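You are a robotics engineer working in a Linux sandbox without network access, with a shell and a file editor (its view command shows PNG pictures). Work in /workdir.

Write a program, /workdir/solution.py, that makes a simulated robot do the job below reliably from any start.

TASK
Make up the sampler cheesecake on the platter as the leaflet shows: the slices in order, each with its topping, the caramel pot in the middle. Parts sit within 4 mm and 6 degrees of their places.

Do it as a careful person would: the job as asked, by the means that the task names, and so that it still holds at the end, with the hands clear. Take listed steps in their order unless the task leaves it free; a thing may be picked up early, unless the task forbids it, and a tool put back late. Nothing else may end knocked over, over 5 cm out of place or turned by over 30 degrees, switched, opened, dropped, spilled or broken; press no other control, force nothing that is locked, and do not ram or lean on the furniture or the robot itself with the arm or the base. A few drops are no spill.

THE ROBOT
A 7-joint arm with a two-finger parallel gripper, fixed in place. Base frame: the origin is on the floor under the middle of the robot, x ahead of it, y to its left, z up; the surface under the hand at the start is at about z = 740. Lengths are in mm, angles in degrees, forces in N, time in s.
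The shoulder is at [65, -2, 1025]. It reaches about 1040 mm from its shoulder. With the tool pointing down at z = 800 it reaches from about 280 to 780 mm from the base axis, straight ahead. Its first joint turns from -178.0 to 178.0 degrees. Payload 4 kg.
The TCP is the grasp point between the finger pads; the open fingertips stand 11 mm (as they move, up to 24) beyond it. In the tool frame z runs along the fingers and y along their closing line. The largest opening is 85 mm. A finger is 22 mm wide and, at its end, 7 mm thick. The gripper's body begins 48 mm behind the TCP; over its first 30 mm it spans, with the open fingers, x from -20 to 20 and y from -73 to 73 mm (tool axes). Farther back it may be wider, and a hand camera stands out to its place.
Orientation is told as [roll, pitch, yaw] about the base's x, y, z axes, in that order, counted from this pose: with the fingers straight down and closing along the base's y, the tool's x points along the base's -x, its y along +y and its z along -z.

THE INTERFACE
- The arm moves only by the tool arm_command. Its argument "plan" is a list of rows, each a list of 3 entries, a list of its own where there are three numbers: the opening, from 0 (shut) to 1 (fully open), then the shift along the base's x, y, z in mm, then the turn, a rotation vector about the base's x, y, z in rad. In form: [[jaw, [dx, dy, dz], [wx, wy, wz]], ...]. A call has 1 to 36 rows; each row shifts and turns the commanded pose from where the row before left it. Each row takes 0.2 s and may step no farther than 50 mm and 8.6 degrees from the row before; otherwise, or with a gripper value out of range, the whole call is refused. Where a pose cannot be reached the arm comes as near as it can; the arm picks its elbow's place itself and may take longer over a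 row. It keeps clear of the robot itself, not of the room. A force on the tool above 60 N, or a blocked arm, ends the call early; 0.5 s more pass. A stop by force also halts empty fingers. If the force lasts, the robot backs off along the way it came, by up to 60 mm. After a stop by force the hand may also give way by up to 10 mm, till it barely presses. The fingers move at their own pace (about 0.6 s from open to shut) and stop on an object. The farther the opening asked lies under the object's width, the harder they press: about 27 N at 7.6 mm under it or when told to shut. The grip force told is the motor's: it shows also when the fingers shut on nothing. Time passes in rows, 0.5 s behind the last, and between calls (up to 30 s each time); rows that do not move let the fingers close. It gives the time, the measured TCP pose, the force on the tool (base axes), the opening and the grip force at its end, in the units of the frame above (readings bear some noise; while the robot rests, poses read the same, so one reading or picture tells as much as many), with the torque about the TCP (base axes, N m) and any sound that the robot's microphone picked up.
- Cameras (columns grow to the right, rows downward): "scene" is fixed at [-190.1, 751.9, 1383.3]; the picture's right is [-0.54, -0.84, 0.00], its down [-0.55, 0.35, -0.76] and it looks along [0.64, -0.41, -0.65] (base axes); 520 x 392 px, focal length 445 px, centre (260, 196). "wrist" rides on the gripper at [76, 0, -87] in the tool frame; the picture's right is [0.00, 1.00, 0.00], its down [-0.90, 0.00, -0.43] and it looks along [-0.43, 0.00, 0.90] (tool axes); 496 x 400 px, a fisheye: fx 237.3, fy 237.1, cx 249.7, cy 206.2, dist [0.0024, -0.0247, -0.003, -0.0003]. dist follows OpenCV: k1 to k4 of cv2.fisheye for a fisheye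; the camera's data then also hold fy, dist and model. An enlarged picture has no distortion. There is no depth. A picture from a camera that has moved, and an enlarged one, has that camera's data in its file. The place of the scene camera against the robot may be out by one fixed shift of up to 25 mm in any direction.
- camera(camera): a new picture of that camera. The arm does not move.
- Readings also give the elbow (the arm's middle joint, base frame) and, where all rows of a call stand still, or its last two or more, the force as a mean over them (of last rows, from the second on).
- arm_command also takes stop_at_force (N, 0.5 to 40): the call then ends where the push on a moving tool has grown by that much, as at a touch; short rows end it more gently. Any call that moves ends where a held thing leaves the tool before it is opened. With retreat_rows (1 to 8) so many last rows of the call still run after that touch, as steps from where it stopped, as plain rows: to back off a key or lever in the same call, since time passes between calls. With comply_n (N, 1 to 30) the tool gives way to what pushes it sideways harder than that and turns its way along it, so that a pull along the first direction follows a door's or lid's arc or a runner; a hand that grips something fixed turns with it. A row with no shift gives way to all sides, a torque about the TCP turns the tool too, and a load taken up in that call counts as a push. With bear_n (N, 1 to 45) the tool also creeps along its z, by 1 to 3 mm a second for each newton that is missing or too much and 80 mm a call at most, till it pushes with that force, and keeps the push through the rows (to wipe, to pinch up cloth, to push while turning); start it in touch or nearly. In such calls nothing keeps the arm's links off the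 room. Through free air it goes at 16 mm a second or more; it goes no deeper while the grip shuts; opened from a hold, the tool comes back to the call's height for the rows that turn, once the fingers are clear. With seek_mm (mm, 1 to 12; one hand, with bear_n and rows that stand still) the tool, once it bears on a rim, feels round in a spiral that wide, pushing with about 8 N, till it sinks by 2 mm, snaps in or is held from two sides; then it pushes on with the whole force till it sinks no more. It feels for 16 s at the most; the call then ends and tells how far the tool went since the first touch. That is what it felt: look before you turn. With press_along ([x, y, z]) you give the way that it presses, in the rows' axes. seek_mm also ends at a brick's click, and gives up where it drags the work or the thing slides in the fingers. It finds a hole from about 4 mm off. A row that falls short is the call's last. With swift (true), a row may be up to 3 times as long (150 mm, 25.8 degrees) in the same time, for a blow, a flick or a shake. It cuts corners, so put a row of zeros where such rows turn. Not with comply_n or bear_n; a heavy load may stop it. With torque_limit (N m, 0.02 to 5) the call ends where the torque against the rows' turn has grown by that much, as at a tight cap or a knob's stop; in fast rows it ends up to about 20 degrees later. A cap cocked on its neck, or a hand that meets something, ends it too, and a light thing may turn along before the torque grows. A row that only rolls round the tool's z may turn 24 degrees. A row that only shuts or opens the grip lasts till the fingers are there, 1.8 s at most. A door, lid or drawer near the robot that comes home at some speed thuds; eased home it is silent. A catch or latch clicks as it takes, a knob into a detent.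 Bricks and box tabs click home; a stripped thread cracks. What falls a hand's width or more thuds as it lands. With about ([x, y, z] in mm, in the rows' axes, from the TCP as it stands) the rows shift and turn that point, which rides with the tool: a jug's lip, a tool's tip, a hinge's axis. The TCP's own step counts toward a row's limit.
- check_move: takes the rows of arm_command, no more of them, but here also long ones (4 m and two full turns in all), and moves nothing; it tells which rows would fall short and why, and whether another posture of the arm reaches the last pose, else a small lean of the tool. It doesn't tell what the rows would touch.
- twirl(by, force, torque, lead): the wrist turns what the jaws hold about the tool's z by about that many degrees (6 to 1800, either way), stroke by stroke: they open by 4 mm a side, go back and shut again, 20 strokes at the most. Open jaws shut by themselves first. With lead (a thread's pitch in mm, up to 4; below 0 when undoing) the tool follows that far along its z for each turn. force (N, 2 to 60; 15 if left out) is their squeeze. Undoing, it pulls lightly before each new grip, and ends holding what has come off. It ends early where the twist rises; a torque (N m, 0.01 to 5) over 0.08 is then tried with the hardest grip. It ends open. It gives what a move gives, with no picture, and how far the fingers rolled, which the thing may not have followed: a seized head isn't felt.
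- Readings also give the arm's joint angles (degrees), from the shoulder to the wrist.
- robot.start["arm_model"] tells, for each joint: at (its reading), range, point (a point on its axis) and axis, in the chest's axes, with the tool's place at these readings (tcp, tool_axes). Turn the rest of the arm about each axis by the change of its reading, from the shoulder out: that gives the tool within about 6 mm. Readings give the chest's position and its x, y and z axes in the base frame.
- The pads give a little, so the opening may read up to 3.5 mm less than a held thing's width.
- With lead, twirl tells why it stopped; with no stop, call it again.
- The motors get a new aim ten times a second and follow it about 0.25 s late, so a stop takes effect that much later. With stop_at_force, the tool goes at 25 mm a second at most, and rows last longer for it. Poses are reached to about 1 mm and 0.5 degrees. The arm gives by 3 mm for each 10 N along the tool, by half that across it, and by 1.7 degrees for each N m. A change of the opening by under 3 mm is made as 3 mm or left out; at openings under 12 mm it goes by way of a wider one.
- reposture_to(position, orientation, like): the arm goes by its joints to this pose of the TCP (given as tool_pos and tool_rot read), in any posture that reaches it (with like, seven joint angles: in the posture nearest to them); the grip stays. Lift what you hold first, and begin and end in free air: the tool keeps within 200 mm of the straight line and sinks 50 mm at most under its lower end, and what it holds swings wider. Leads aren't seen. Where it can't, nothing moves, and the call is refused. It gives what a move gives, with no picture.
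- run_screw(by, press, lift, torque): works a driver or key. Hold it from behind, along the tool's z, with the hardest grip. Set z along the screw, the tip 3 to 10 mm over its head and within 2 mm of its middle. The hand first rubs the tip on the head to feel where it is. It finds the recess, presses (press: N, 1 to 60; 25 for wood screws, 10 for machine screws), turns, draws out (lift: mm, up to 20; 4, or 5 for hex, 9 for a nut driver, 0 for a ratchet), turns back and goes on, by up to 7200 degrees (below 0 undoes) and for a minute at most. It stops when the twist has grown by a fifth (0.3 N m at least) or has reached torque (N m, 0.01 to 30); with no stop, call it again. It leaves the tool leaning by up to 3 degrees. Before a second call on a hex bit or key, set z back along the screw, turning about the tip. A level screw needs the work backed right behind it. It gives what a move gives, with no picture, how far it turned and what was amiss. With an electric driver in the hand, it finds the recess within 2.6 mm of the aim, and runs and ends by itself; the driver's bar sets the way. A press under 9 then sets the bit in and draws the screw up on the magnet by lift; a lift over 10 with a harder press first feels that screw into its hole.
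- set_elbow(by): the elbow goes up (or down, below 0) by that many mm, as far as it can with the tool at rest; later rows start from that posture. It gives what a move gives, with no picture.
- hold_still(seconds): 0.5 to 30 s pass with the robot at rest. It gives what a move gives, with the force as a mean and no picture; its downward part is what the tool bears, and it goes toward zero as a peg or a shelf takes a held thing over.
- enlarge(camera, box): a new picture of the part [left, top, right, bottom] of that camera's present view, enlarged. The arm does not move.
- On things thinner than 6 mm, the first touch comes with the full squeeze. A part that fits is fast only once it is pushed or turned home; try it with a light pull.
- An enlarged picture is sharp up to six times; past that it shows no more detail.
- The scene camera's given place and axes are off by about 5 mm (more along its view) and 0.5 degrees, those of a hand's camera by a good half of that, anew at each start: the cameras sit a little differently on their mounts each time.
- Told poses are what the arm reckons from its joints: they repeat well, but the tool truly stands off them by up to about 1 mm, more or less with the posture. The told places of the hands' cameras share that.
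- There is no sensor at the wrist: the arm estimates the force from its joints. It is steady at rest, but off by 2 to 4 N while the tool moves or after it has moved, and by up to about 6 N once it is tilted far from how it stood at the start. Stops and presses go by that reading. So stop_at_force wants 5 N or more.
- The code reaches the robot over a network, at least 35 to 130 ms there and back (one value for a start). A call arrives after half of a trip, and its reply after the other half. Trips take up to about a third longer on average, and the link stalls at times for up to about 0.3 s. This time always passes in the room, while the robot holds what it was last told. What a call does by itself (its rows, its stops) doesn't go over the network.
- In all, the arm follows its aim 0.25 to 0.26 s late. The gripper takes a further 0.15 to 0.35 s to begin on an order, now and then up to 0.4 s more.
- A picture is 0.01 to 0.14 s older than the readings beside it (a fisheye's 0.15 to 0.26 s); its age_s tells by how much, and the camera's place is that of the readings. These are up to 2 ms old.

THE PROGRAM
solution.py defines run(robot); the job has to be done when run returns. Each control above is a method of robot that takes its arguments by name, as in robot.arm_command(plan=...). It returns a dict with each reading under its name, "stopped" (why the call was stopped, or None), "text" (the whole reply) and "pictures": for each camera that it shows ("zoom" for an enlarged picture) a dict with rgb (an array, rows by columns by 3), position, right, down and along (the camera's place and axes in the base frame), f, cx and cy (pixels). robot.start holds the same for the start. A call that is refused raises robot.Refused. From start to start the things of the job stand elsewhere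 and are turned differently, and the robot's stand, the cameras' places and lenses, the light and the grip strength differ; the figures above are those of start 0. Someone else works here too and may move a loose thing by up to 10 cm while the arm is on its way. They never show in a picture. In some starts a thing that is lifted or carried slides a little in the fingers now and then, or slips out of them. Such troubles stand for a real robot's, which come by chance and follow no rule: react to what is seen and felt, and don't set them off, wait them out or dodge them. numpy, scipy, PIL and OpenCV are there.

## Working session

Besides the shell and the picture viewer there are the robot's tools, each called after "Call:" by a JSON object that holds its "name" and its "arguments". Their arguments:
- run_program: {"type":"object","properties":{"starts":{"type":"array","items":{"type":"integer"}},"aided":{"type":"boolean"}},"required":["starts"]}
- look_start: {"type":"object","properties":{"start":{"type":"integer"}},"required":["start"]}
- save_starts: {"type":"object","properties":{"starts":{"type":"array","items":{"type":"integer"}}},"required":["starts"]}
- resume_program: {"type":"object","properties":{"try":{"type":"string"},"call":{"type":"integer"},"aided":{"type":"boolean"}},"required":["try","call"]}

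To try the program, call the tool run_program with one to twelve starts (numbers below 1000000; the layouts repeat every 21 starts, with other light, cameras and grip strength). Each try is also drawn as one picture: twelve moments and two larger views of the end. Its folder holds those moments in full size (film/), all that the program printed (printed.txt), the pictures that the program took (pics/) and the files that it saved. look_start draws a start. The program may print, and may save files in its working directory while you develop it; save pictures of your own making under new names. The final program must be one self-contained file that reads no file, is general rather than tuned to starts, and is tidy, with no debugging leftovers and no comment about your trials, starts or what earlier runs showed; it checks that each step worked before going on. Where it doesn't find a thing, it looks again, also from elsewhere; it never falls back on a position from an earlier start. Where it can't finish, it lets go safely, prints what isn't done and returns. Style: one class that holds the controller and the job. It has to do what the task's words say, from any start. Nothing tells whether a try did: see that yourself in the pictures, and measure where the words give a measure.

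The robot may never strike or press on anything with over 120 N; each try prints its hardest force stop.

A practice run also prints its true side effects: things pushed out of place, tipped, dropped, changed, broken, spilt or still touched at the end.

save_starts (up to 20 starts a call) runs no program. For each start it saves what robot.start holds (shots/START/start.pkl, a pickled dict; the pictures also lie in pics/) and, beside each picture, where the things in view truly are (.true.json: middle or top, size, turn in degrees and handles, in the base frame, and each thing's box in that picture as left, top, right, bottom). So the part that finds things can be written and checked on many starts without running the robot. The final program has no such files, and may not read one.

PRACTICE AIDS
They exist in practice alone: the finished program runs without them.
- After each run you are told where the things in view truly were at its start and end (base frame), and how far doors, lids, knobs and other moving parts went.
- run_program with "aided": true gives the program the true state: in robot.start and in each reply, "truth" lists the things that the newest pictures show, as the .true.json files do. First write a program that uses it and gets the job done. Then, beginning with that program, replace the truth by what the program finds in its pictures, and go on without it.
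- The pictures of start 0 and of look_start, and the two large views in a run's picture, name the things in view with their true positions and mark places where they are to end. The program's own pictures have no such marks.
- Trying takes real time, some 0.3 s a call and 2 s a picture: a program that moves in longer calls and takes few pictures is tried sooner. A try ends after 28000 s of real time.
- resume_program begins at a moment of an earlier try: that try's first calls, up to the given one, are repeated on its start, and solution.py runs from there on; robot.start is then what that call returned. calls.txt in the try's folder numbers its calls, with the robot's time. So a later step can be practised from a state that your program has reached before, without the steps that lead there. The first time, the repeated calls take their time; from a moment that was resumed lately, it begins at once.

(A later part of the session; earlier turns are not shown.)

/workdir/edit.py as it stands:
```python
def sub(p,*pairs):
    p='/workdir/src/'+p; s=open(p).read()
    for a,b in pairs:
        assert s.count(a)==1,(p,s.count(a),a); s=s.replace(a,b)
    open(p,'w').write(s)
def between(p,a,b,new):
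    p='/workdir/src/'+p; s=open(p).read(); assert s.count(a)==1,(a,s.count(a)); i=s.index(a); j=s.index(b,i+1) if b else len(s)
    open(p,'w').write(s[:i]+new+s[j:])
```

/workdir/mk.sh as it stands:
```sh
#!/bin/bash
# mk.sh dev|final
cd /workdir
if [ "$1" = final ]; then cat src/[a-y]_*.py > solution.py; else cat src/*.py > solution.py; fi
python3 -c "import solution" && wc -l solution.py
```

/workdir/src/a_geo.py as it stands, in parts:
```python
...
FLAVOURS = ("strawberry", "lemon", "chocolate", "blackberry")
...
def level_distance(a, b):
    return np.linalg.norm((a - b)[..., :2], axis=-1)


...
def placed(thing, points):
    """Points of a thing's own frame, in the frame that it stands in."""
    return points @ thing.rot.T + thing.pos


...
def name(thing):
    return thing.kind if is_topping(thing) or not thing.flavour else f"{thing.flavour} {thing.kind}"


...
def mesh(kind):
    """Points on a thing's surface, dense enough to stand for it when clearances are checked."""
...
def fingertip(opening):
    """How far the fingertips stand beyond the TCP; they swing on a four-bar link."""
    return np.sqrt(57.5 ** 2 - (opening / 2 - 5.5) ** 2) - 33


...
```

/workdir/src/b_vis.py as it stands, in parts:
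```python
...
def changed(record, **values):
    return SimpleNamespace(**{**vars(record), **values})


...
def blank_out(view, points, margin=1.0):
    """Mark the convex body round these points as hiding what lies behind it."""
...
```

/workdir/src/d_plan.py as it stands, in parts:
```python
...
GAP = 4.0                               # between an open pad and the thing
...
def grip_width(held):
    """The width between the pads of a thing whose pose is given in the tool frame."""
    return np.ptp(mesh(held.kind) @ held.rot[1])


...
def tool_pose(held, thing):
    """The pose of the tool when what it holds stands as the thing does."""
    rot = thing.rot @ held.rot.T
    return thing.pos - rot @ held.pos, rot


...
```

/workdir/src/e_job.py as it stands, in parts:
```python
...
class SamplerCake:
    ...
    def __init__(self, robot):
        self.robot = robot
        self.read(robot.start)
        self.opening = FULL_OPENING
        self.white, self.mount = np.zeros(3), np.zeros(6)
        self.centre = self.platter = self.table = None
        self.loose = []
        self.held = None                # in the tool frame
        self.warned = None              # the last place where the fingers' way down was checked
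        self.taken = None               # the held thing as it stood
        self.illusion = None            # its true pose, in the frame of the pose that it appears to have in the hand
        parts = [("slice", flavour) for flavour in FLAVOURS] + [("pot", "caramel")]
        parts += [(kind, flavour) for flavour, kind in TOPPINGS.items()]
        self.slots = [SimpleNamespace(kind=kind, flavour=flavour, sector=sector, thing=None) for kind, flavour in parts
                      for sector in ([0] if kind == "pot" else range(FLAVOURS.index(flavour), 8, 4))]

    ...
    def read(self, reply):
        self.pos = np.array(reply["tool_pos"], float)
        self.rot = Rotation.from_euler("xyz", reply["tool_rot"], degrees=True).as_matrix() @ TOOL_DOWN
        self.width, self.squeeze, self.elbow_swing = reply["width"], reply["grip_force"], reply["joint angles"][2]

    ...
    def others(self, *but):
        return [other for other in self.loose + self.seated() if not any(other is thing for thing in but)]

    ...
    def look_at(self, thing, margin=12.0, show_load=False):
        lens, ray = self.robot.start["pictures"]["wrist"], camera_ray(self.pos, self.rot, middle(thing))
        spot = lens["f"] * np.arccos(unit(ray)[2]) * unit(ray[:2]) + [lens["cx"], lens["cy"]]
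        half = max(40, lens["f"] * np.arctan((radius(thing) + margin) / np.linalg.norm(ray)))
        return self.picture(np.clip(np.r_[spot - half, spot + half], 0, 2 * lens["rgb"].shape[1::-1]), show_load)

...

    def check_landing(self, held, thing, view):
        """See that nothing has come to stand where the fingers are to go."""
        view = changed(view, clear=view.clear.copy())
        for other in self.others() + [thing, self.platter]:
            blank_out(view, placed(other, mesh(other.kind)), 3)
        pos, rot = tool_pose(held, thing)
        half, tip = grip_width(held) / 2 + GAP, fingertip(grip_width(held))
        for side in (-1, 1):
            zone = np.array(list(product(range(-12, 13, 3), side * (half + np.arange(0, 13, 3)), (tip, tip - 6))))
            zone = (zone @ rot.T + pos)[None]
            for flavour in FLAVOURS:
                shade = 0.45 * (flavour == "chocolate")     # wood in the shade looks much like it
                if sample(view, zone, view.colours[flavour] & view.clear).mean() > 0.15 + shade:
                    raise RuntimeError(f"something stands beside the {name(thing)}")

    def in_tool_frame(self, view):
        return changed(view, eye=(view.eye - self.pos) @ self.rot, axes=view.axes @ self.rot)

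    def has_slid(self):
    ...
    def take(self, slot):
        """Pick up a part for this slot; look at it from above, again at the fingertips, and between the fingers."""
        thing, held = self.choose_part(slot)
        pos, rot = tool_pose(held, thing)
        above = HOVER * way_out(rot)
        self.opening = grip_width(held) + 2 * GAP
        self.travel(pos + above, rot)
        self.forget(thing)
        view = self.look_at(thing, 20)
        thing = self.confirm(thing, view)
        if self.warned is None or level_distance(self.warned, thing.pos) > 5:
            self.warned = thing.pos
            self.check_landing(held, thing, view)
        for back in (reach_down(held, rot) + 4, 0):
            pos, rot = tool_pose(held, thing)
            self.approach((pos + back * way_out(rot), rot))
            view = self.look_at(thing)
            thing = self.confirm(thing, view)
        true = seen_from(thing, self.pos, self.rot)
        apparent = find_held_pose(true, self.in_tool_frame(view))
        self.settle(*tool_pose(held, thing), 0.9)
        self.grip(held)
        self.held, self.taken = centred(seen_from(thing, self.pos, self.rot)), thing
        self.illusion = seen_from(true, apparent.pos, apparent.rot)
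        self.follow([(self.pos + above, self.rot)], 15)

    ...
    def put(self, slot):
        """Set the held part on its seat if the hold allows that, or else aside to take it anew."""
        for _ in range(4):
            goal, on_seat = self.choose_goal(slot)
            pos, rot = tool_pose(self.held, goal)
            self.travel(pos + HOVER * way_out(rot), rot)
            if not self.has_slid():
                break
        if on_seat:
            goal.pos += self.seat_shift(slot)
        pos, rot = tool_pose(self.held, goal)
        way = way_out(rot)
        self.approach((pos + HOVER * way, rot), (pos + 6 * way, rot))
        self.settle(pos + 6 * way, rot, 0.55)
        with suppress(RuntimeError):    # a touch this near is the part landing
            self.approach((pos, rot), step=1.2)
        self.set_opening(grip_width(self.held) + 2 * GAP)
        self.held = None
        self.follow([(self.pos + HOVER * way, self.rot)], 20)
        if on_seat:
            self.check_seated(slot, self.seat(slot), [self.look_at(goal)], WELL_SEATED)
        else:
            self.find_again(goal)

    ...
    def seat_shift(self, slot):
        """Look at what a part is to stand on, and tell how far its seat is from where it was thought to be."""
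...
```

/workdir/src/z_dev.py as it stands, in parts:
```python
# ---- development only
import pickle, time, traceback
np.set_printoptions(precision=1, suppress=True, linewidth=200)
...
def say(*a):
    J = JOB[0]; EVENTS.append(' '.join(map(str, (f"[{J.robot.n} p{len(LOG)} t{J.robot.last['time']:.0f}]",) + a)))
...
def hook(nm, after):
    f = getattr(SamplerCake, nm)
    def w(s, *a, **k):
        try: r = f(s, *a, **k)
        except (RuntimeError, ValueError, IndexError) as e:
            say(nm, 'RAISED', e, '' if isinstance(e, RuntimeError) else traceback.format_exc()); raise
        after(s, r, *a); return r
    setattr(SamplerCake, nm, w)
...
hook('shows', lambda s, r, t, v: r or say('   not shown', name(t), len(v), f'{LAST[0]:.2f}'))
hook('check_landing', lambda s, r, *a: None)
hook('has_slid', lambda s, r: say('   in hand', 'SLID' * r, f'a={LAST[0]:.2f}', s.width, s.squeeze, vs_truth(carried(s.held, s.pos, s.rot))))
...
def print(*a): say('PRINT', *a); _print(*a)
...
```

Call:
{"name": "run_program", "arguments": {"starts": [301,203,305,405,406,407,408,409], "aided": true}}

```text
start 301: the program ran to its end; ended at 1063 s after 561 calls; force stops 0; side effects: none; picture: runs/034_start301/film.png
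truly, at the start (base frame, mm): ribbed platter middle [476.0, 335.0, 748.0], turned -139.0 degrees; strawberry cheesecake slice middle [460.0, 552.0, 771.0], turned 166.0 degrees; lemon cheesecake slice middle [198.0, 446.0, 771.0], turned 138.0 degrees; chocolate cheesecake slice middle [440.0, 646.0, 769.0], turned 127.0 degrees; blackberry cheesecake slice middle [340.0, 444.0, 771.0], turned -9.0 degrees; strawberry cheesecake slice middle [386.0, 703.0, 767.0], turned -69.0 degrees; lemon cheesecake slice middle [259.0, 640.0, 761.0], turned -33.0 degrees; chocolate cheesecake slice middle [244.0, 353.0, 771.0], turned 4.0 degrees; blackberry cheesecake slice middle [322.0, 576.0, 771.0], turned 170.0 degrees; strawberry middle [760.0, 313.0, 763.0], turned -73.0 degrees; meringue middle [602.0, 188.0, 763.0], turned 83.0 degrees; truffle middle [457.0, 193.0, 750.0], turned 52.0 degrees; blackberry middle [630.0, 40.0, 761.0], turned 169.0 degrees; strawberry middle [766.0, 237.0, 763.0], turned 93.0 degrees; meringue middle [619.0, -16.0, 753.0], turned -132.0 degrees; truffle middle [662.0, 112.0, 761.0], turned -68.0 degrees
truly, at the end (base frame, mm): ribbed platter middle [476.0, 335.0, 748.0], turned -139.0 degrees; strawberry cheesecake slice middle [441.0, 375.0, 773.0], turned 131.0 degrees; lemon cheesecake slice middle [422.0, 338.0, 773.0], turned 176.0 degrees; chocolate cheesecake slice middle [517.0, 371.0, 773.0], turned 42.0 degrees; blackberry cheesecake slice middle [473.0, 280.0, 773.0], turned -93.0 degrees; strawberry cheesecake slice middle [513.0, 293.0, 773.0], turned -49.0 degrees; lemon cheesecake slice middle [531.0, 331.0, 773.0], turned -4.0 degrees; chocolate cheesecake slice middle [435.0, 298.0, 773.0], turned -139.0 degrees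; blackberry cheesecake slice middle [480.0, 389.0, 773.0], turned 86.0 degrees; strawberry middle [438.0, 379.0, 801.0], turned -68.0 degrees; meringue middle [536.0, 331.0, 801.0], turned 85.0 degrees; truffle middle [432.0, 295.0, 799.0], turned 2.0 degrees; blackberry middle [481.0, 394.0, 799.0], turned -164.0 degrees; strawberry middle [515.0, 289.0, 801.0], turned 93.0 degrees; meringue middle [416.0, 338.0, 801.0], turned -161.0 degrees; truffle middle [522.0, 374.0, 799.0], turned -35.0 degrees
The cheesecake is made up.
seated 17 pictures 196 real 898s cpu 131s

start 203: the program ran to its end; ended at 1121 s after 581 calls; force stops 0; side effects: none; picture: runs/034_start203/film.png
truly, at the start (base frame, mm): ribbed platter middle [484.0, 395.0, 748.0], turned -47.0 degrees; strawberry cheesecake slice middle [157.0, 597.0, 765.0], turned 13.0 degrees; lemon cheesecake slice middle [197.0, 523.0, 771.0], turned 135.0 degrees; chocolate cheesecake slice middle [371.0, 760.0, 771.0], turned 106.0 degrees; blackberry cheesecake slice middle [399.0, 557.0, 771.0], turned 124.0 degrees; strawberry cheesecake slice middle [285.0, 678.0, 771.0], turned -44.0 degrees; lemon cheesecake slice middle [313.0, 513.0, 771.0], turned -55.0 degrees; chocolate cheesecake slice middle [246.0, 439.0, 771.0], turned 103.0 degrees; blackberry cheesecake slice middle [258.0, 585.0, 771.0], turned 135.0 degrees; strawberry middle [598.0, 307.0, 763.0], turned -110.0 degrees; meringue middle [734.0, 232.0, 763.0], turned 25.0 degrees; truffle middle [455.0, 223.0, 751.0], turned -5.0 degrees; blackberry middle [610.0, 51.0, 750.0], turned 159.0 degrees; strawberry middle [731.0, 341.0, 763.0], turned -153.0 degrees; meringue middle [554.0, 143.0, 763.0],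 turned 84.0 degrees; truffle middle [694.0, 110.0, 751.0], turned 38.0 degrees
truly, at the end (base frame, mm): ribbed platter middle [484.0, 395.0, 748.0], turned -47.0 degrees; strawberry cheesecake slice middle [521.0, 355.0, 773.0], turned -46.0 degrees; lemon cheesecake slice middle [429.0, 396.0, 773.0], turned 178.0 degrees; chocolate cheesecake slice middle [525.0, 433.0, 773.0], turned 43.0 degrees; blackberry cheesecake slice middle [484.0, 450.0, 773.0], turned 88.0 degrees; strawberry cheesecake slice middle [446.0, 435.0, 773.0], turned 134.0 degrees; lemon cheesecake slice middle [539.0, 394.0, 773.0], turned -2.0 degrees; chocolate cheesecake slice middle [444.0, 358.0, 773.0], turned -136.0 degrees; blackberry cheesecake slice middle [483.0, 340.0, 773.0], turned -92.0 degrees; strawberry middle [523.0, 350.0, 801.0], turned -106.0 degrees; meringue middle [543.0, 394.0, 801.0], turned 22.0 degrees; truffle middle [528.0, 436.0, 799.0], turned 2.0 degrees; blackberry middle [485.0, 456.0, 799.0], turned 3.0 degrees; strawberry middle [441.0, 438.0, 801.0], turned -156.0 degrees; meringue middle [424.0, 396.0, 801.0], turned 105.0 degrees; truffle middle [441.0, 355.0, 799.0], turned 75.0 degrees
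Looking again, as the lemon slice isn't where it was.
The cheesecake is made up.
seated 17 pictures 205 real 935s cpu 141s

start 305: the program ran to its end; ended at 1145 s after 605 calls; force stops 0; side effects: none; picture: runs/034_start305/film.png
truly, at the start (base frame, mm): ribbed platter middle [529.0, 412.0, 748.0], turned 136.0 degrees; strawberry cheesecake slice middle [356.0, 504.0, 771.0], turned -134.0 degrees; lemon cheesecake slice middle [185.0, 471.0, 771.0], turned -144.0 degrees; chocolate cheesecake slice middle [382.0, 638.0, 771.0], turned 135.0 degrees; blackberry cheesecake slice middle [314.0, 702.0, 761.0], turned 165.0 degrees; strawberry cheesecake slice middle [320.0, 576.0, 771.0], turned 135.0 degrees; lemon cheesecake slice middle [227.0, 628.0, 761.0], turned -104.0 degrees; chocolate cheesecake slice middle [202.0, 368.0, 766.0], turned 103.0 degrees; blackberry cheesecake slice middle [258.0, 514.0, 771.0], turned 135.0 degrees; strawberry middle [751.0, 96.0, 753.0], turned -87.0 degrees; meringue middle [683.0, 109.0, 763.0], turned -51.0 degrees; truffle middle [477.0, 71.0, 750.0], turned 132.0 degrees; blackberry middle [472.0, 171.0, 750.0], turned 97.0 degrees; strawberry middle [636.0, 246.0, 763.0], turned 100.0 degrees; meringue middle [665.0, 18.0, 753.0], turned -149.0 degrees; truffle middle [753.0, 237.0, 761.0], turned -156.0 degrees
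truly, at the end (base frame, mm): ribbed platter middle [529.0, 412.0, 748.0], turned 136.0 degrees; strawberry cheesecake slice middle [568.0, 374.0, 773.0], turned -44.0 degrees; lemon cheesecake slice middle [474.0, 412.0, 773.0], turned -179.0 degrees; chocolate cheesecake slice middle [568.0, 452.0, 773.0], turned 46.0 degrees; blackberry cheesecake slice middle [529.0, 358.0, 773.0], turned -90.0 degrees; strawberry cheesecake slice middle [490.0, 450.0, 773.0], turned 135.0 degrees; lemon cheesecake slice middle [584.0, 413.0, 773.0], turned 0.0 degrees; chocolate cheesecake slice middle [491.0, 374.0, 773.0], turned -134.0 degrees; blackberry cheesecake slice middle [528.0, 467.0, 773.0], turned 90.0 degrees; strawberry middle [570.0, 370.0, 801.0], turned -35.0 degrees; meringue middle [589.0, 414.0, 801.0], turned -18.0 degrees; truffle middle [488.0, 370.0, 799.0], turned -148.0 degrees; blackberry middle [528.0, 473.0, 799.0], turned -54.0 degrees; strawberry middle [486.0, 454.0, 801.0], turned 108.0 degrees; meringue middle [469.0, 413.0, 801.0], turned -61.0 degrees; truffle middle [572.0, 455.0, 799.0], turned -146.0 degrees
Looking again, as the blackberry slice isn't where it was.
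The cheesecake is made up.
seated 17 pictures 213 real 957s cpu 141s

start 405: the program ran to its end; ended at 1136 s after 582 calls; force stops 0; side effects: none; picture: runs/034_start405/film.png
truly, at the start (base frame, mm): ribbed platter middle [566.0, 420.0, 748.0], turned 50.0 degrees; strawberry cheesecake slice middle [225.0, 621.0, 761.0], turned -76.0 degrees; lemon cheesecake slice middle [181.0, 505.0, 771.0], turned -6.0 degrees; chocolate cheesecake slice middle [435.0, 646.0, 771.0], turned -129.0 degrees; blackberry cheesecake slice middle [413.0, 523.0, 771.0], turned 133.0 degrees; strawberry cheesecake slice middle [349.0, 592.0, 771.0], turned 133.0 degrees; lemon cheesecake slice middle [477.0, 582.0, 771.0], turned 133.0 degrees; chocolate cheesecake slice middle [284.0, 388.0, 771.0], turned 72.0 degrees; blackberry cheesecake slice middle [294.0, 519.0, 771.0], turned 0.0 degrees; strawberry middle [684.0, 307.0, 763.0], turned 13.0 degrees; meringue middle [707.0, 134.0, 763.0], turned -102.0 degrees; truffle middle [711.0, 48.0, 751.0], turned 109.0 degrees; blackberry middle [529.0, 219.0, 750.0], turned -112.0 degrees; strawberry middle [788.0, 268.0, 763.0], turned -124.0 degrees; meringue middle [616.0, 104.0, 763.0], turned 18.0 degrees; truffle middle [773.0, 348.0, 761.0], turned -44.0 degrees
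truly, at the end (base frame, mm): ribbed platter middle [566.0, 420.0, 748.0], turned 50.0 degrees; strawberry cheesecake slice middle [523.0, 456.0, 773.0], turned 140.0 degrees; lemon cheesecake slice middle [620.0, 424.0, 773.0], turned 5.0 degrees; chocolate cheesecake slice middle [531.0, 379.0, 773.0], turned -130.0 degrees; blackberry cheesecake slice middle [561.0, 475.0, 773.0], turned 95.0 degrees; strawberry cheesecake slice middle [608.0, 385.0, 773.0], turned -41.0 degrees; lemon cheesecake slice middle [511.0, 416.0, 773.0], turned -176.0 degrees; chocolate cheesecake slice middle [601.0, 463.0, 773.0], turned 49.0 degrees; blackberry cheesecake slice middle [570.0, 366.0, 773.0], turned -85.0 degrees; strawberry middle [611.0, 381.0, 801.0], turned 20.0 degrees; meringue middle [625.0, 424.0, 801.0], turned -73.0 degrees; truffle middle [528.0, 375.0, 799.0], turned 135.0 degrees; blackberry middle [561.0, 480.0, 799.0], turned -47.0 degrees; strawberry middle [518.0, 460.0, 801.0], turned -93.0 degrees; meringue middle [505.0, 416.0, 801.0], turned 56.0 degrees; truffle middle [605.0, 467.0, 799.0], turned -4.0 degrees
The cheesecake is made up.
seated 17 pictures 205 real 939s cpu 135s

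start 406: the program ran to its end; ended at 1114 s after 576 calls; force stops 0; side effects: none; picture: runs/034_start406/film.png
truly, at the start (base frame, mm): ribbed platter middle [476.0, 335.0, 748.0], turned -139.0 degrees; strawberry cheesecake slice middle [460.0, 552.0, 771.0], turned 166.0 degrees; lemon cheesecake slice middle [198.0, 446.0, 771.0], turned 138.0 degrees; chocolate cheesecake slice middle [440.0, 646.0, 769.0], turned 127.0 degrees; blackberry cheesecake slice middle [340.0, 444.0, 771.0], turned -9.0 degrees; strawberry cheesecake slice middle [386.0, 703.0, 767.0], turned -69.0 degrees; lemon cheesecake slice middle [259.0, 640.0, 761.0], turned -33.0 degrees; chocolate cheesecake slice middle [244.0, 353.0, 771.0], turned 4.0 degrees; blackberry cheesecake slice middle [322.0, 576.0, 771.0], turned 170.0 degrees; strawberry middle [760.0, 313.0, 763.0], turned -73.0 degrees; meringue middle [602.0, 188.0, 763.0], turned 83.0 degrees; truffle middle [457.0, 193.0, 750.0], turned 52.0 degrees; blackberry middle [630.0, 40.0, 761.0], turned 169.0 degrees; strawberry middle [766.0, 237.0, 763.0], turned 93.0 degrees; meringue middle [619.0, -16.0, 753.0], turned -132.0 degrees; truffle middle [662.0, 112.0, 761.0], turned -68.0 degrees
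truly, at the end (base frame, mm): ribbed platter middle [476.0, 335.0, 748.0], turned -139.0 degrees; strawberry cheesecake slice middle [440.0, 376.0, 773.0], turned 131.0 degrees; lemon cheesecake slice middle [421.0, 338.0, 773.0], turned 177.0 degrees; chocolate cheesecake slice middle [518.0, 371.0, 773.0], turned 41.0 degrees; blackberry cheesecake slice middle [473.0, 279.0, 773.0], turned -94.0 degrees; strawberry cheesecake slice middle [512.0, 293.0, 773.0], turned -49.0 degrees; lemon cheesecake slice middle [531.0, 331.0, 773.0], turned -3.0 degrees; chocolate cheesecake slice middle [435.0, 298.0, 773.0], turned -139.0 degrees; blackberry cheesecake slice middle [480.0, 388.0, 773.0], turned 86.0 degrees; strawberry middle [436.0, 380.0, 801.0], turned -76.0 degrees; meringue middle [536.0, 330.0, 801.0], turned 111.0 degrees; truffle middle [432.0, 295.0, 799.0], turned -2.0 degrees; blackberry middle [481.0, 394.0, 799.0], turned -167.0 degrees; strawberry middle [515.0, 289.0, 801.0], turned 110.0 degrees; meringue middle [417.0, 339.0, 801.0], turned -149.0 degrees; truffle middle [523.0, 376.0, 799.0], turned -38.0 degrees
The cheesecake is made up.
seated 17 pictures 195 real 923s cpu 134s

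start 407: the program ran to its end; ended at 1027 s after 517 calls; force stops 0; side effects: none; picture: runs/034_start407/film.png
truly, at the start (base frame, mm): ribbed platter middle [502.0, 428.0, 748.0], turned 55.0 degrees; strawberry cheesecake slice middle [288.0, 446.0, 771.0], turned 148.0 degrees; lemon cheesecake slice middle [161.0, 488.0, 771.0], turned 135.0 degrees; chocolate cheesecake slice middle [346.0, 673.0, 771.0], turned 135.0 degrees; blackberry cheesecake slice middle [215.0, 665.0, 761.0], turned -148.0 degrees; strawberry cheesecake slice middle [285.0, 611.0, 771.0], turned 135.0 degrees; lemon cheesecake slice middle [414.0, 626.0, 771.0], turned 126.0 degrees; chocolate cheesecake slice middle [218.0, 389.0, 771.0], turned 19.0 degrees; blackberry cheesecake slice middle [223.0, 550.0, 771.0], turned 135.0 degrees; strawberry middle [566.0, 221.0, 763.0], turned 30.0 degrees; meringue middle [687.0, 261.0, 763.0], turned -3.0 degrees; truffle middle [549.0, 95.0, 761.0], turned -176.0 degrees; blackberry middle [474.0, 161.0, 761.0], turned -48.0 degrees; strawberry middle [579.0, 153.0, 763.0], turned 89.0 degrees; meringue middle [598.0, 68.0, 763.0], turned 147.0 degrees; truffle middle [648.0, 330.0, 761.0], turned -13.0 degrees
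truly, at the end (base frame, mm): ribbed platter middle [502.0, 428.0, 748.0], turned 55.0 degrees; strawberry cheesecake slice middle [457.0, 460.0, 773.0], turned 145.0 degrees; lemon cheesecake slice middle [448.0, 419.0, 773.0], turned -170.0 degrees; chocolate cheesecake slice middle [534.0, 472.0, 773.0], turned 55.0 degrees; blackberry cheesecake slice middle [493.0, 482.0, 773.0], turned 100.0 degrees; strawberry cheesecake slice middle [546.0, 396.0, 773.0], turned -35.0 degrees; lemon cheesecake slice middle [557.0, 436.0, 773.0], turned 10.0 degrees; chocolate cheesecake slice middle [470.0, 383.0, 773.0], turned -126.0 degrees; blackberry cheesecake slice middle [511.0, 374.0, 773.0], turned -81.0 degrees; strawberry middle [453.0, 464.0, 801.0], turned 56.0 degrees; meringue middle [561.0, 437.0, 801.0], turned 4.0 degrees; truffle middle [536.0, 476.0, 799.0], turned -156.0 degrees; blackberry middle [493.0, 489.0, 799.0], turned -32.0 degrees; strawberry middle [551.0, 393.0, 801.0], turned 119.0 degrees; meringue middle [443.0, 418.0, 801.0], turned -158.0 degrees; truffle middle [468.0, 379.0, 799.0], turned 0.0 degrees
The cheesecake is made up.
seated 17 pictures 182 real 837s cpu 131s

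start 408: the program ran to its end; ended at 1087 s after 570 calls; force stops 0; side effects: none; picture: runs/034_start408/film.png
truly, at the start (base frame, mm): ribbed platter middle [464.0, 401.0, 748.0], turned -45.0 degrees; strawberry cheesecake slice middle [251.0, 467.0, 771.0], turned -101.0 degrees; lemon cheesecake slice middle [125.0, 495.0, 771.0], turned 158.0 degrees; chocolate cheesecake slice middle [362.0, 691.0, 771.0], turned -94.0 degrees; blackberry cheesecake slice middle [343.0, 564.0, 771.0], turned -114.0 degrees; strawberry cheesecake slice middle [246.0, 626.0, 771.0], turned -137.0 degrees; lemon cheesecake slice middle [413.0, 607.0, 771.0], turned 135.0 degrees; chocolate cheesecake slice middle [199.0, 402.0, 771.0], turned -43.0 degrees; blackberry cheesecake slice middle [223.0, 550.0, 771.0], turned 135.0 degrees; strawberry middle [592.0, 185.0, 763.0], turned 29.0 degrees; truffle middle [619.0, 17.0, 751.0], turned 98.0 degrees; blackberry middle [525.0, 67.0, 750.0], turned 112.0 degrees; strawberry middle [560.0, 222.0, 763.0], turned -77.0 degrees; meringue middle [452.0, 189.0, 763.0], turned -174.0 degrees; truffle middle [682.0, 216.0, 761.0], turned -133.0 degrees; blackberry middle [675.0, 376.0, 761.0], turned -70.0 degrees
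truly, at the end (base frame, mm): ribbed platter middle [464.0, 401.0, 748.0], turned -45.0 degrees; strawberry cheesecake slice middle [503.0, 363.0, 773.0], turned -46.0 degrees; lemon cheesecake slice middle [408.0, 402.0, 773.0], turned -180.0 degrees; chocolate cheesecake slice middle [503.0, 440.0, 773.0], turned 45.0 degrees; blackberry cheesecake slice middle [464.0, 347.0, 773.0], turned -91.0 degrees; strawberry cheesecake slice middle [425.0, 441.0, 773.0], turned 135.0 degrees; lemon cheesecake slice middle [520.0, 401.0, 773.0], turned 0.0 degrees; chocolate cheesecake slice middle [425.0, 363.0, 773.0], turned -136.0 degrees; blackberry cheesecake slice middle [464.0, 456.0, 773.0], turned 89.0 degrees; strawberry middle [422.0, 444.0, 801.0], turned 69.0 degrees; meringue middle [525.0, 402.0, 801.0], turned 62.0 degrees; truffle middle [422.0, 360.0, 799.0], turned 126.0 degrees; blackberry middle [465.0, 461.0, 799.0], turned 100.0 degrees; strawberry middle [507.0, 359.0, 801.0], turned -71.0 degrees; meringue middle [403.0, 402.0, 801.0], turned -142.0 degrees; truffle middle [506.0, 443.0, 799.0], turned -123.0 degrees
Looking again, as the caramel pot isn't where it was.
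The cheesecake is made up.
seated 17 pictures 205 real 920s cpu 143s

start 409: the program ran to its end; ended at 1319 s after 656 calls; force stops 0; side effects: none; picture: runs/034_start409/film.png
truly, at the start (base frame, mm): ribbed platter middle [546.0, 307.0, 748.0], turned -45.0 degrees; strawberry cheesecake slice middle [372.0, 410.0, 771.0], turned 20.0 degrees; lemon cheesecake slice middle [212.0, 411.0, 771.0], turned -5.0 degrees; chocolate cheesecake slice middle [437.0, 655.0, 768.0], turned 69.0 degrees; blackberry cheesecake slice middle [447.0, 469.0, 771.0], turned -41.0 degrees; strawberry cheesecake slice middle [337.0, 558.0, 771.0], turned -141.0 degrees; lemon cheesecake slice middle [520.0, 517.0, 771.0], turned -90.0 degrees; chocolate cheesecake slice middle [314.0, 301.0, 771.0], turned -139.0 degrees; blackberry cheesecake slice middle [294.0, 479.0, 771.0], turned 135.0 degrees; strawberry middle [765.0, 139.0, 763.0], turned 93.0 degrees; meringue middle [755.0, 32.0, 750.0], turned -132.0 degrees; truffle middle [516.0, 130.0, 751.0], turned 114.0 degrees; blackberry middle [631.0, 2.0, 761.0], turned -20.0 degrees; strawberry middle [611.0, 156.0, 763.0], turned -169.0 degrees; meringue middle [696.0, -45.0, 753.0], turned 172.0 degrees; caramel pot middle [675.0, 220.0, 775.0], turned 55.0 degrees
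truly, at the end (base frame, mm): ribbed platter middle [546.0, 307.0, 748.0], turned -45.0 degrees; strawberry cheesecake slice middle [586.0, 268.0, 773.0], turned -45.0 degrees; lemon cheesecake slice middle [492.0, 307.0, 773.0], turned 180.0 degrees; chocolate cheesecake slice middle [585.0, 346.0, 773.0], turned 45.0 degrees; blackberry cheesecake slice middle [546.0, 362.0, 773.0], turned 90.0 degrees; strawberry cheesecake slice middle [508.0, 346.0, 773.0], turned 135.0 degrees; lemon cheesecake slice middle [602.0, 306.0, 773.0], turned 0.0 degrees; chocolate cheesecake slice middle [508.0, 269.0, 773.0], turned -135.0 degrees; blackberry cheesecake slice middle [547.0, 252.0, 773.0], turned -90.0 degrees; strawberry middle [505.0, 349.0, 801.0], turned 152.0 degrees; meringue middle [487.0, 308.0, 801.0], turned 75.0 degrees; truffle middle [505.0, 265.0, 799.0], turned -178.0 degrees; blackberry middle [548.0, 248.0, 799.0], turned 14.0 degrees; strawberry middle [589.0, 265.0, 801.0], turned -174.0 degrees; meringue middle [607.0, 306.0, 801.0], turned -174.0 degrees; truffle middle [590.0, 349.0, 799.0], turned 136.0 degrees
Looking again, as the arm stopped: stopped in row 17: the force on the tool changed by as much as was asked; the commanded pose now lies on the row's line, as far along as the tool got.
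The cheesecake is made up.
seated 17 pictures 225 real 1112s cpu 173s
```

```bash
cd /workdir && python3 chk.py 034; for f in runs/034_*; do grep -B4 "STOP.*force on" $f/events.txt | sed 's/the force on the tool changed.*got//' | cut -c1-170; done; grep -B3 "RAISED" runs/034_start203/events.txt runs/034_start305/events.txt runs/034_start408/events.txt | cut -c1-200
```

```text
034_start203 OK 15 [2.3 1.  0. ] [] aside 1 spikes [] [t387] lemon slice isn't where it was.
034_start301 OK 15 [1.9 1.  0. ] [] aside 2 spikes [] 
034_start305 OK 15 [2.2 1.  0. ] [] aside 2 spikes [] [t521] blackberry slice isn't where it was
034_start405 OK 15 [2.5 1.  0. ] [] aside 3 spikes [] 
034_start406 OK 15 [2.4 1.  0. ] [] aside 4 spikes [] 
034_start407 OK 15 [2.4 1.  0. ] [] aside 0 spikes [] 
034_start408 OK 15 [1.5 1.  0. ] [] aside 1 spikes [] [t598] caramel pot isn't where it was.
034_start409 OK 15 [2.2 0.  0. ] [] aside 7 spikes [] [t493] arm stopped: stopped in row 17: the
[251 p99 t484]    goal ASIDE [404.5 559.  750.3] tilt 0 polar [656.8 158.8] lean 30
[253 p100 t486]    in hand SLID a=0.64 53.1 3.0 d=[-0.8 -0.2 -2. ] tilt 1/5 dyaw -0.3
[253 p100 t486]    goal ASIDE [404.5 559.  750.3] tilt 0 polar [657.9 158.8] lean 29
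[255 p101 t488]    in hand  a=0.67 53.1 2.6 d=[-1.3 -0.1 -1.8] tilt 0/4 dyaw 0.1
[256 p101 t493] STOP stopped in row 17:  [-0.3, -1.9, -0.9] 53.6 3.3
runs/034_start203/events.txt-[192 p83 t367]    confirm platter [-0.2 -0.1] 0.0 a=0.73 d=[-0.1 -0.5  0.5] tilt 0/0 dyaw 0.5
runs/034_start203/events.txt-[198 p84 t380]    SEATED strawberry slice a=0.66 d=[-0.1  0.  -0.4] tilt 0/0 dyaw -0.0 [ 0.6 -0.3  0. ] 0.5
runs/034_start203/events.txt-[198 p84 t380] hold lemon slice slant 0 pos [-5.   0.  34.1] polar [576.5 151.9] lean 0
runs/034_start203/events.txt:[202 p85 t387] confirm RAISED the lemon slice isn't where it was 
--
runs/034_start305/events.txt-[274 p108 t504]    confirm platter [ 0.  -0.1] 0.0 a=0.78 d=[-0.2  0.8  0.5] tilt 0/0 dyaw -0.5
runs/034_start305/events.txt-[279 p109 t515]    SEATED chocolate slice a=0.73 d=[-0.5  0.4 -0.4] tilt 0/0 dyaw -0.4 [-0.8 -0.4  0. ] 0.1
runs/034_start305/events.txt-[279 p109 t515] hold blackberry slice slant 12 pos [-4.8 -0.  33.6] polar [744.6 185.5] lean 12
runs/034_start305/events.txt:[281 p110 t521] confirm RAISED the blackberry slice isn't where it was 
--
runs/034_start408/events.txt-[312 p119 t579]    confirm platter [0.2 0. ] 0.0 a=0.79 d=[-0.1  1.2  0.5] tilt 0/0 dyaw 0.0
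runs/034_start408/events.txt-[317 p120 t590]    SEATED blackberry slice a=0.70 d=[ 0.4  0.6 -0.4] tilt 0/0 dyaw 1.1 [-0.4  0.5  0. ] 0.1
runs/034_start408/events.txt-[317 p120 t590] hold caramel pot slant 6 pos [-4.7 -0.  58.4] polar [729.9 182.7] lean 6
runs/034_start408/events.txt:[319 p121 t598] confirm RAISED the caramel pot isn't where it was 
```

```bash
cd /workdir && grep -v "confirm\|SEATED" runs/034_start409/events.txt | sed -n 1,200p | grep -n "" | sed -n 18,75p | sed 's/the force on the tool changed.*got//' | cut -c1-165; python3 - <<'E'
for l in open('runs/034_start409/trace.txt'):
    t=eval(l)
    if 249<=t[0]<=258: print(t)
E
```

```text
18:[158 p72 t303] inspect strawberry [766.2 138.5 749.9] tilt 0 z 750.0 0.82 d=[ 0.5 -0.3  0.5] tilt 0/0 
19:[158 p72 t303] survey 17 right -45.0 wall 472
20:[158 p72 t303] hold strawberry slice slant 0 pos [ 0.   0.  34.1] polar [515.5 237. ] lean 0
21:[168 p75 t327]    grip 50.0 ['48.7:49.6/1.7', '48.6:49.6/3.0']
22:[169 p75 t329]    goal seat polar [590.3 197.8] lean 0
23:[171 p76 t332]    in hand  a=0.74 49.6 2.8 d=[-0.1  0.4 -0. ] tilt 0/0 dyaw -0.1
24:[181 p78 t348] hold strawberry slice slant 0 pos [ 0.  -0.  34.1] polar [622.9 245.5] lean 0
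25:[190 p81 t366]    grip 50.0 ['48.7:49.6/2.5']
26:[191 p81 t368]    goal seat polar [565.6 187.6] lean 0
27:[193 p82 t372]    in hand  a=0.76 49.6 2.7 d=[ 0.1  0.4 -0.1] tilt 0/0 dyaw -0.1
28:[203 p84 t388] hold lemon slice slant 0 pos [ 0.   0.  34.1] polar [692.5 132.2] lean 0
29:[212 p87 t405]    grip 50.0 ['48.7:49.9/1.1', '48.7:49.6/2.1']
30:[213 p87 t407]    goal seat polar [622.6 240.6] lean 0
31:[215 p88 t412]    in hand  a=0.73 49.6 2.6 d=[-0.2  0.6  0.6] tilt 0/0 dyaw -0.1
32:[224 p90 t427] hold lemon slice slant 0 pos [-5.   0.  34.1] polar [443.1 194.9] lean 0
33:[231 p93 t442]    grip 50.0 ['48.7:49.6/2.3']
34:[232 p93 t444]    goal seat polar [526.9  54.9] lean 0
35:[236 p94 t454]    in hand  a=0.78 49.6 3.1 d=[ 0.7  0.1 -0.3] tilt 0/0 dyaw -0.1
36:[243 p96 t466] hold chocolate slice slant 30 pos [-13.9   7.5  28.9] polar [758.7 164.8] lean 13
37:[250 p99 t482]    grip 53.6 ['52.3:53.1/2.9']
38:[251 p99 t484]    goal ASIDE [404.5 559.  750.3] tilt 0 polar [656.8 158.8] lean 30
39:[253 p100 t486]    in hand SLID a=0.64 53.1 3.0 d=[-0.8 -0.2 -2. ] tilt 1/5 dyaw -0.3
40:[253 p100 t486]    goal ASIDE [404.5 559.  750.3] tilt 0 polar [657.9 158.8] lean 29
41:[255 p101 t488]    in hand  a=0.67 53.1 2.6 d=[-1.3 -0.1 -1.8] tilt 0/4 dyaw 0.1
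42:[256 p101 t493] STOP stopped in row 17:  [-0.3, -1.9, -0.9] 53.6 3.3
43:[256 p101 t493] PRINT Looking again, as the arm stopped: stopped in row 17: .
44:[265 p105 t508] platter [546.5 307.  740. ] d=[0.5 0.  0.5] tilt 0/0 dyaw 0.0
45:[297 p117 t558] inspect blackberry slice [419.9 545.9 750. ] tilt 0 z 750.0 0.72 d=[-0.4  0.4 -0.3] tilt 0/0 dyaw -0.1
46:[297 p117 t558] survey 12 right -45.0 wall 471
47:[297 p117 t558]    goal ASIDE [214.5 587.  740.3] tilt 0 polar [603. 202.] lean 29
48:[301 p118 t571]    in hand SLID a=0.48 53.6 3.7 d=[-0.1 -0.6 -1.6] tilt 3/2 dyaw 0.1
49:[301 p118 t571]    goal ASIDE [651.4  77.2 758.6] tilt 17 polar [589.  269.8] lean 15
50:[303 p119 t577]    in hand  a=0.69 53.6 3.2 d=[ 0.8 -1.  -1.1] tilt 16/14 dyaw 0.5
51:[318 p122 t605] inspect chocolate slice [651.4  77.2 758.6] tilt 0 z 750.0 0.75 d=[ 0.1  0.3 -0.4] tilt 0/0 dyaw 0.1
52:[318 p122 t605] hold chocolate slice slant 0 pos [ 0.  -0.  34.1] polar [594.4 198.5] lean 0
53:[327 p125 t622]    grip 50.0 ['48.7:49.9/1.1', '48.7:49.6/3.0']
54:[328 p125 t624]    goal seat polar [629.3 101.6] lean 0
55:[332 p126 t632]    in hand  a=0.83 49.6 2.5 d=[-0.4  0.4 -0. ] tilt 0/0 dyaw 0.1
56:[339 p128 t644] hold chocolate slice slant 0 pos [ 0.   0.  34.1] polar [393.9  81.8] lean 0
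57:[346 p131 t659]    grip 50.0 ['48.7:49.6/3.3']
58:[347 p131 t661]    goal seat polar [522. 104.] lean 0
59:[349 p132 t664]    in hand  a=0.82 49.6 2.7 d=[ 0.  -0.  -0.2] tilt 0/0 dyaw -0.1
60:[358 p134 t679] hold blackberry slice slant 0 pos [ 0.   0.  34.1] polar [655.5 174.3] lean 0
61:[365 p137 t695]    grip 50.0 ['48.7:49.6/3.4']
62:[366 p137 t698]    goal seat polar [606.3 323.1] lean 0
63:[370 p138 t707]    in hand  a=0.72 49.6 3.7 d=[0.2 0.8 0. ] tilt 0/0 dyaw 0.0
64:[377 p140 t719] hold blackberry slice slant 0 pos [ 0.  -0.  34.1] polar [532.8 161. ] lean 0
65:[388 p143 t742]    grip 50.0 ['48.7:49.6/1.4', '48.6:49.6/2.4']
66:[389 p143 t744]    goal seat polar [547.8 332.7] lean 0
67:[391 p144 t751]    in hand  a=0.70 49.6 2.1 d=[ 0.4  0.8 -0.3] tilt 1/1 dyaw -0.5
68:[401 p146 t767] hold caramel pot slant 0 pos [ 0.   0.  58.6] polar [653.7 176.3] lean 0
69:[408 p149 t789]    grip 55.0 ['50.0:54.7/19.4']
70:[409 p149 t791]    goal seat polar [575.5 177.7] lean 0
71:[411 p150 t794]    in hand  a=0.81 54.7 19.4 d=[ 0.2 -0.   0. ] tilt 0/0 
72:[418 p152 t806] hold truffle slant 0 pos [ 0.   0.  30.8] polar [680.1 180.9] lean 0
73:[425 p155 t826]    grip 21.0 ['19.9:20.8/1.3']
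74:[426 p155 t828]    goal seat polar [634.5 176.8] lean 0
75:[428 p156 t831]    in hand  a=0.87 20.8 1.2 d=[-0.3  0.2  0.2] tilt 0/0 
(250, 482.0, [432.5, 660.9, 779.3], [-0.3, 13.6, -134.5], [59.2, 68.7, -9.5, 40.2, 14.4, 58.8, -22.2], [-0.9, 0.0, 2.6], 53.1, 2.9, 2)
(251, 483.8, [432.3, 661.3, 839.4], [-0.3, 13.6, -134.5], [59.3, 65.3, -9.8, 36.6, 13.8, 65.7, -21.2], [-1.8, -2.3, -2.4], 53.1, 2.5, 6)
(252, 486.4, [398.4, 562.5, 841.4], [-0.3, 30.0, -142.6], [68.9, 43.6, 6.4, 91.0, 26.0, 20.6, -50.3], [-0.5, -0.4, 0.7], 53.1, 3.0, 8)
(254, 488.3, [399.1, 563.7, 845.6], [-0.4, 29.0, -142.2], [67.1, 43.3, 4.2, 89.6, 25.2, 22.6, -48.0], [-0.7, -0.1, 0.8], 53.1, 2.6, 5)
(256, 492.6, [399.9, 564.2, 812.3], [-0.4, 29.0, -142.1], [68.4, 46.7, 6.4, 90.5, 25.6, 18.4, -49.7], [-0.3, -1.9, -0.9], 53.6, 3.3, 25)
(257, 494.3, [399.7, 563.4, 870.5], [-0.4, 28.8, -142.1], [66.0, 41.2, 2.6, 88.2, 24.0, 26.4, -45.8], [-0.4, 0.1, -0.5], 53.6, 3.0, 5)
(258, 498.1, [459.2, 252.8, 1038.4], [0.2, 25.3, -147.8], [22.9, 7.5, -10.7, 106.0, 2.9, 41.4, -2.7], [0.1, -0.8, -0.4], 53.6, 2.8, 16)
```

```bash
cd /workdir && grep "hold\|ASIDE\|NOT\|RAISED\|inspect" runs/034_start409/events.txt | sed -n 36,75p | cut -c1-150; grep -n "def sample" -A12 src/b_vis.py; grep -n "def make_view" -A22 src/b_vis.py
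```

```text
[456 p164 t882] hold strawberry slant 0 pos [ 0.   0.  30.8] polar [572.9 183.3] lean 0
[474 p170 t918] hold strawberry slant 6 pos [-1.1  0.  30.7] polar [717.  170.3] lean 6
[492 p176 t955] hold blackberry slant 36 pos [ 1.5 -0.  28.7] polar [779.2 119.2] lean 57
[504 p179 t982]    goal ASIDE [305.8 428.6 752.6] tilt 16 polar [494.2 268.6] lean 20
[521 p183 t1019] inspect blackberry [305.8 428.6 752.6] tilt 0 z 750.0 0.77 d=[ 0.3 -0.4  0.5] tilt 0/0 
[521 p183 t1019] hold blackberry slant 0 pos [ 0.   0.  30.8] polar [494.6 179.2] lean 0
[540 p189 t1060] hold blackberry slant 0 pos [ 0.   0.  30.8] polar [572.  176.1] lean 0
[559 p195 t1101] hold meringue slant 0 pos [ 0.   0.  30.8] polar [637.7 198.5] lean 0
[576 p201 t1138] hold meringue slant 84 pos [-10.9   0.   20.9] polar [696.2 136.4] lean 4
[584 p204 t1165]    goal ASIDE [297.3 433.5 760.9] tilt 88 polar [494.2  90.3] lean 4
[599 p208 t1197] inspect meringue [297.3 433.5 760.9] tilt 90 z 750.0 0.82 d=[ 0.3 -0.1  0.5] tilt 90/90 
[599 p208 t1197] hold meringue slant 30 pos [ 0.5 -0.  29.3] polar [493.5 271.4] lean 60
[611 p211 t1227]    goal ASIDE [310.1 426.1 751.8] tilt 8 polar [494.4  91.7] lean 22
[625 p215 t1260] inspect meringue [310.1 426.1 751.8] tilt 0 z 750.0 0.76 d=[ 0.7 -0.3  0. ] tilt 0/0 
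[625 p215 t1260] hold meringue slant 0 pos [ 0.   0.  30.8] polar [494.1 179. ] lean 0
31:def sample(view, points, image=None):
32-    """The picture's values where these points (an array of rows and columns of them) show."""
33-    at = np.clip(project(view, points), -9, 9999).astype(np.float32)
34-    if image is None:
35-        return cv2.remap(view.log, at, None, cv2.INTER_LINEAR, borderMode=cv2.BORDER_REPLICATE)
36-    return cv2.remap(image, at, None, cv2.INTER_NEAREST)
37-
38-
39-def blank_out(view, points, margin=1.0):
40-    """Mark the convex body round these points as hiding what lies behind it."""
41-    depth = (points - view.eye) @ view.axes[2]
42-    if depth.min() > 5:
43-        hull = cv2.convexHull(np.clip(project(view, points), -9999, 9999).round().astype(np.int32))
5:def make_view(picture, eye, white):
6-    """A picture as log colours relative to white, with its camera and a mask of the pixels that can be used."""
7-    log = np.log(cv2.GaussianBlur(picture["rgb"].astype(np.float32), (0, 0), 0.9) + 4) - np.float32(white)
8-    centre = np.array([picture["cx"], picture["cy"]]) - 0.5
9-    rows, columns = np.indices(log.shape[:2])
10-    clear = np.hypot(columns - centre[0], rows - centre[1]) < 1.6 * picture["f"]
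11-    return SimpleNamespace(log=log, colours=colour_masks(cv2.GaussianBlur(log, (0, 0), 1)), clear=np.uint8(clear),
12-                           f=picture["f"], centre=centre, eye=np.array(eye, float),
13-                           axes=np.array([picture["right"], picture["down"], picture["along"]], float))
14-
15-
16-def changed(record, **values):
17-    return SimpleNamespace(**{**vars(record), **values})
18-
19-
20-def mounted(view, mount):
21-    """The view with its camera corrected by the shift and turn of its mount."""
22-    return changed(view, eye=view.eye + mount[:3] @ view.axes,
23-                   axes=Rotation.from_rotvec(mount[3:]).as_matrix().T @ view.axes)
24-
25-
26-def project(view, points):
27-    local = (points - view.eye) @ view.axes.T
```

```bash
cd /workdir && python3 - <<'E'
from edit import *
between('e_job.py','    def check_landing(self','    def in_tool_frame(self','''    def check_landing(self, held, thing, view):
        """See that nothing has come to stand where the fingers or their load are to go; a place is doubted once."""
        if self.doubted is not None and level_distance(self.doubted, thing.pos) < 5:
            return
        view = changed(view, clear=view.clear.copy())
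        for other in self.others() + [self.platter] + ([] if self.held else [thing]):
            blank_out(view, placed(other, mesh(other.kind)), 3)
        pos, rot = tool_pose(held, thing)
        half, tip = grip_width(held) / 2 + GAP, fingertip(grip_width(held))
        for across in (np.linspace(-half - 12, -half, 5), np.linspace(-half, half, 9), np.linspace(half, half + 12, 5)):
            zone = (np.array(list(product(range(-12, 13, 3), across, (tip, tip - 6)))) @ rot.T + pos)[None]
            for flavour in FLAVOURS:
                shade = 0.45 * (flavour == "chocolate")     # wood in the shade looks much like it
                if sample(view, zone, view.colours[flavour] & view.clear).mean() > 0.15 + shade:
                    self.doubted = thing.pos
                    raise RuntimeError(f"something stands in the way of the {name(thing)}")

''')
sub('e_job.py',
("self.warned = None              # the last place where the fingers' way down was checked","self.doubted = None             # the last place where something seemed to be in the fingers' way"),
("""        if self.warned is None or level_distance(self.warned, thing.pos) > 5:
            self.warned = thing.pos
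            self.check_landing(held, thing, view)
""","""        self.check_landing(held, thing, view)
"""),
("""            goal.pos += self.seat_shift(slot)
""","""            goal.pos += self.seat_shift(slot)
        else:
            self.check_landing(self.held, goal, self.look_at(goal, 20))
"""))
s=open('src/z_dev.py').read()
s=s.replace("hook('check_landing', lambda s, r, *a: None)","""_sample, SHARES = sample, []
def sample(v, p, im=None):
    r = _sample(v, p, im)
    if sys._getframe(1).f_code.co_name == 'check_landing': SHARES.append(r.mean())
    return r
hook('check_landing', lambda s, r, *a: (say('   landing', bool(s.held), np.round(100 * np.reshape(SHARES[-12:], (-1, 4)).max(0, initial=0))), SHARES.clear()))""").replace('import pickle, time, traceback','import pickle, sys, time, traceback')
open('src/z_dev.py','w').write(s)
E
./mk.sh dev; awk 'length>120' src/[a-y]*.py; cat src/b_vis.py | sed -n 1,5p;  sed -n '/def colour_masks/,/^def [a-z_]*(/p' src/*.py | head -40
```

```text
1563 solution.py


# ---------------------------------------------------------------- pictures

def make_view(picture, eye, white):
def colour_masks(log):
    """Which pixels look like what. Mostly tints count, so that shadows and exposure matter little."""
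    red, blue = log[..., 0] - log[..., 1], log[..., 2] - log[..., 1]
    hue, depth = np.degrees(np.arctan2(blue, red)), np.hypot(red, blue)
    masks = {"wood": (abs(red - 0.24) < 0.11) & (abs(blue + 0.32) < 0.14) & (abs(red + blue + 0.07) < 0.085),
             "board": (abs(red + 0.09) < 0.075) & (abs(blue - 0.05) < 0.085),
             "white": (abs(red - 0.04) < 0.075) & (abs(blue + 0.065) < 0.1),
             "cream": (abs(red - 0.08) < 0.075) & (abs(blue + 0.155) < 0.095),
             "strawberry": (hue < 18) & ((hue > -19) & (depth > 0.28) | (hue > -40) & (depth > 0.85)),
             "lemon": (abs(hue + 80) < 12) & (depth > 0.35),
             "chocolate": (abs(hue + 33) < 14) & (abs(depth - 0.5) < 0.3) & (log[..., 1] < -1),
             "blackberry": (abs(hue - 48) < 26) & (depth > 0.2),
             "caramel": (abs(hue + 61) < 7) & (depth > 0.85) | (red < -0.22) & (blue > 0.12)}
    return {name: mask.astype(np.uint8) for name, mask in masks.items()}


def colour_name(thing):
```

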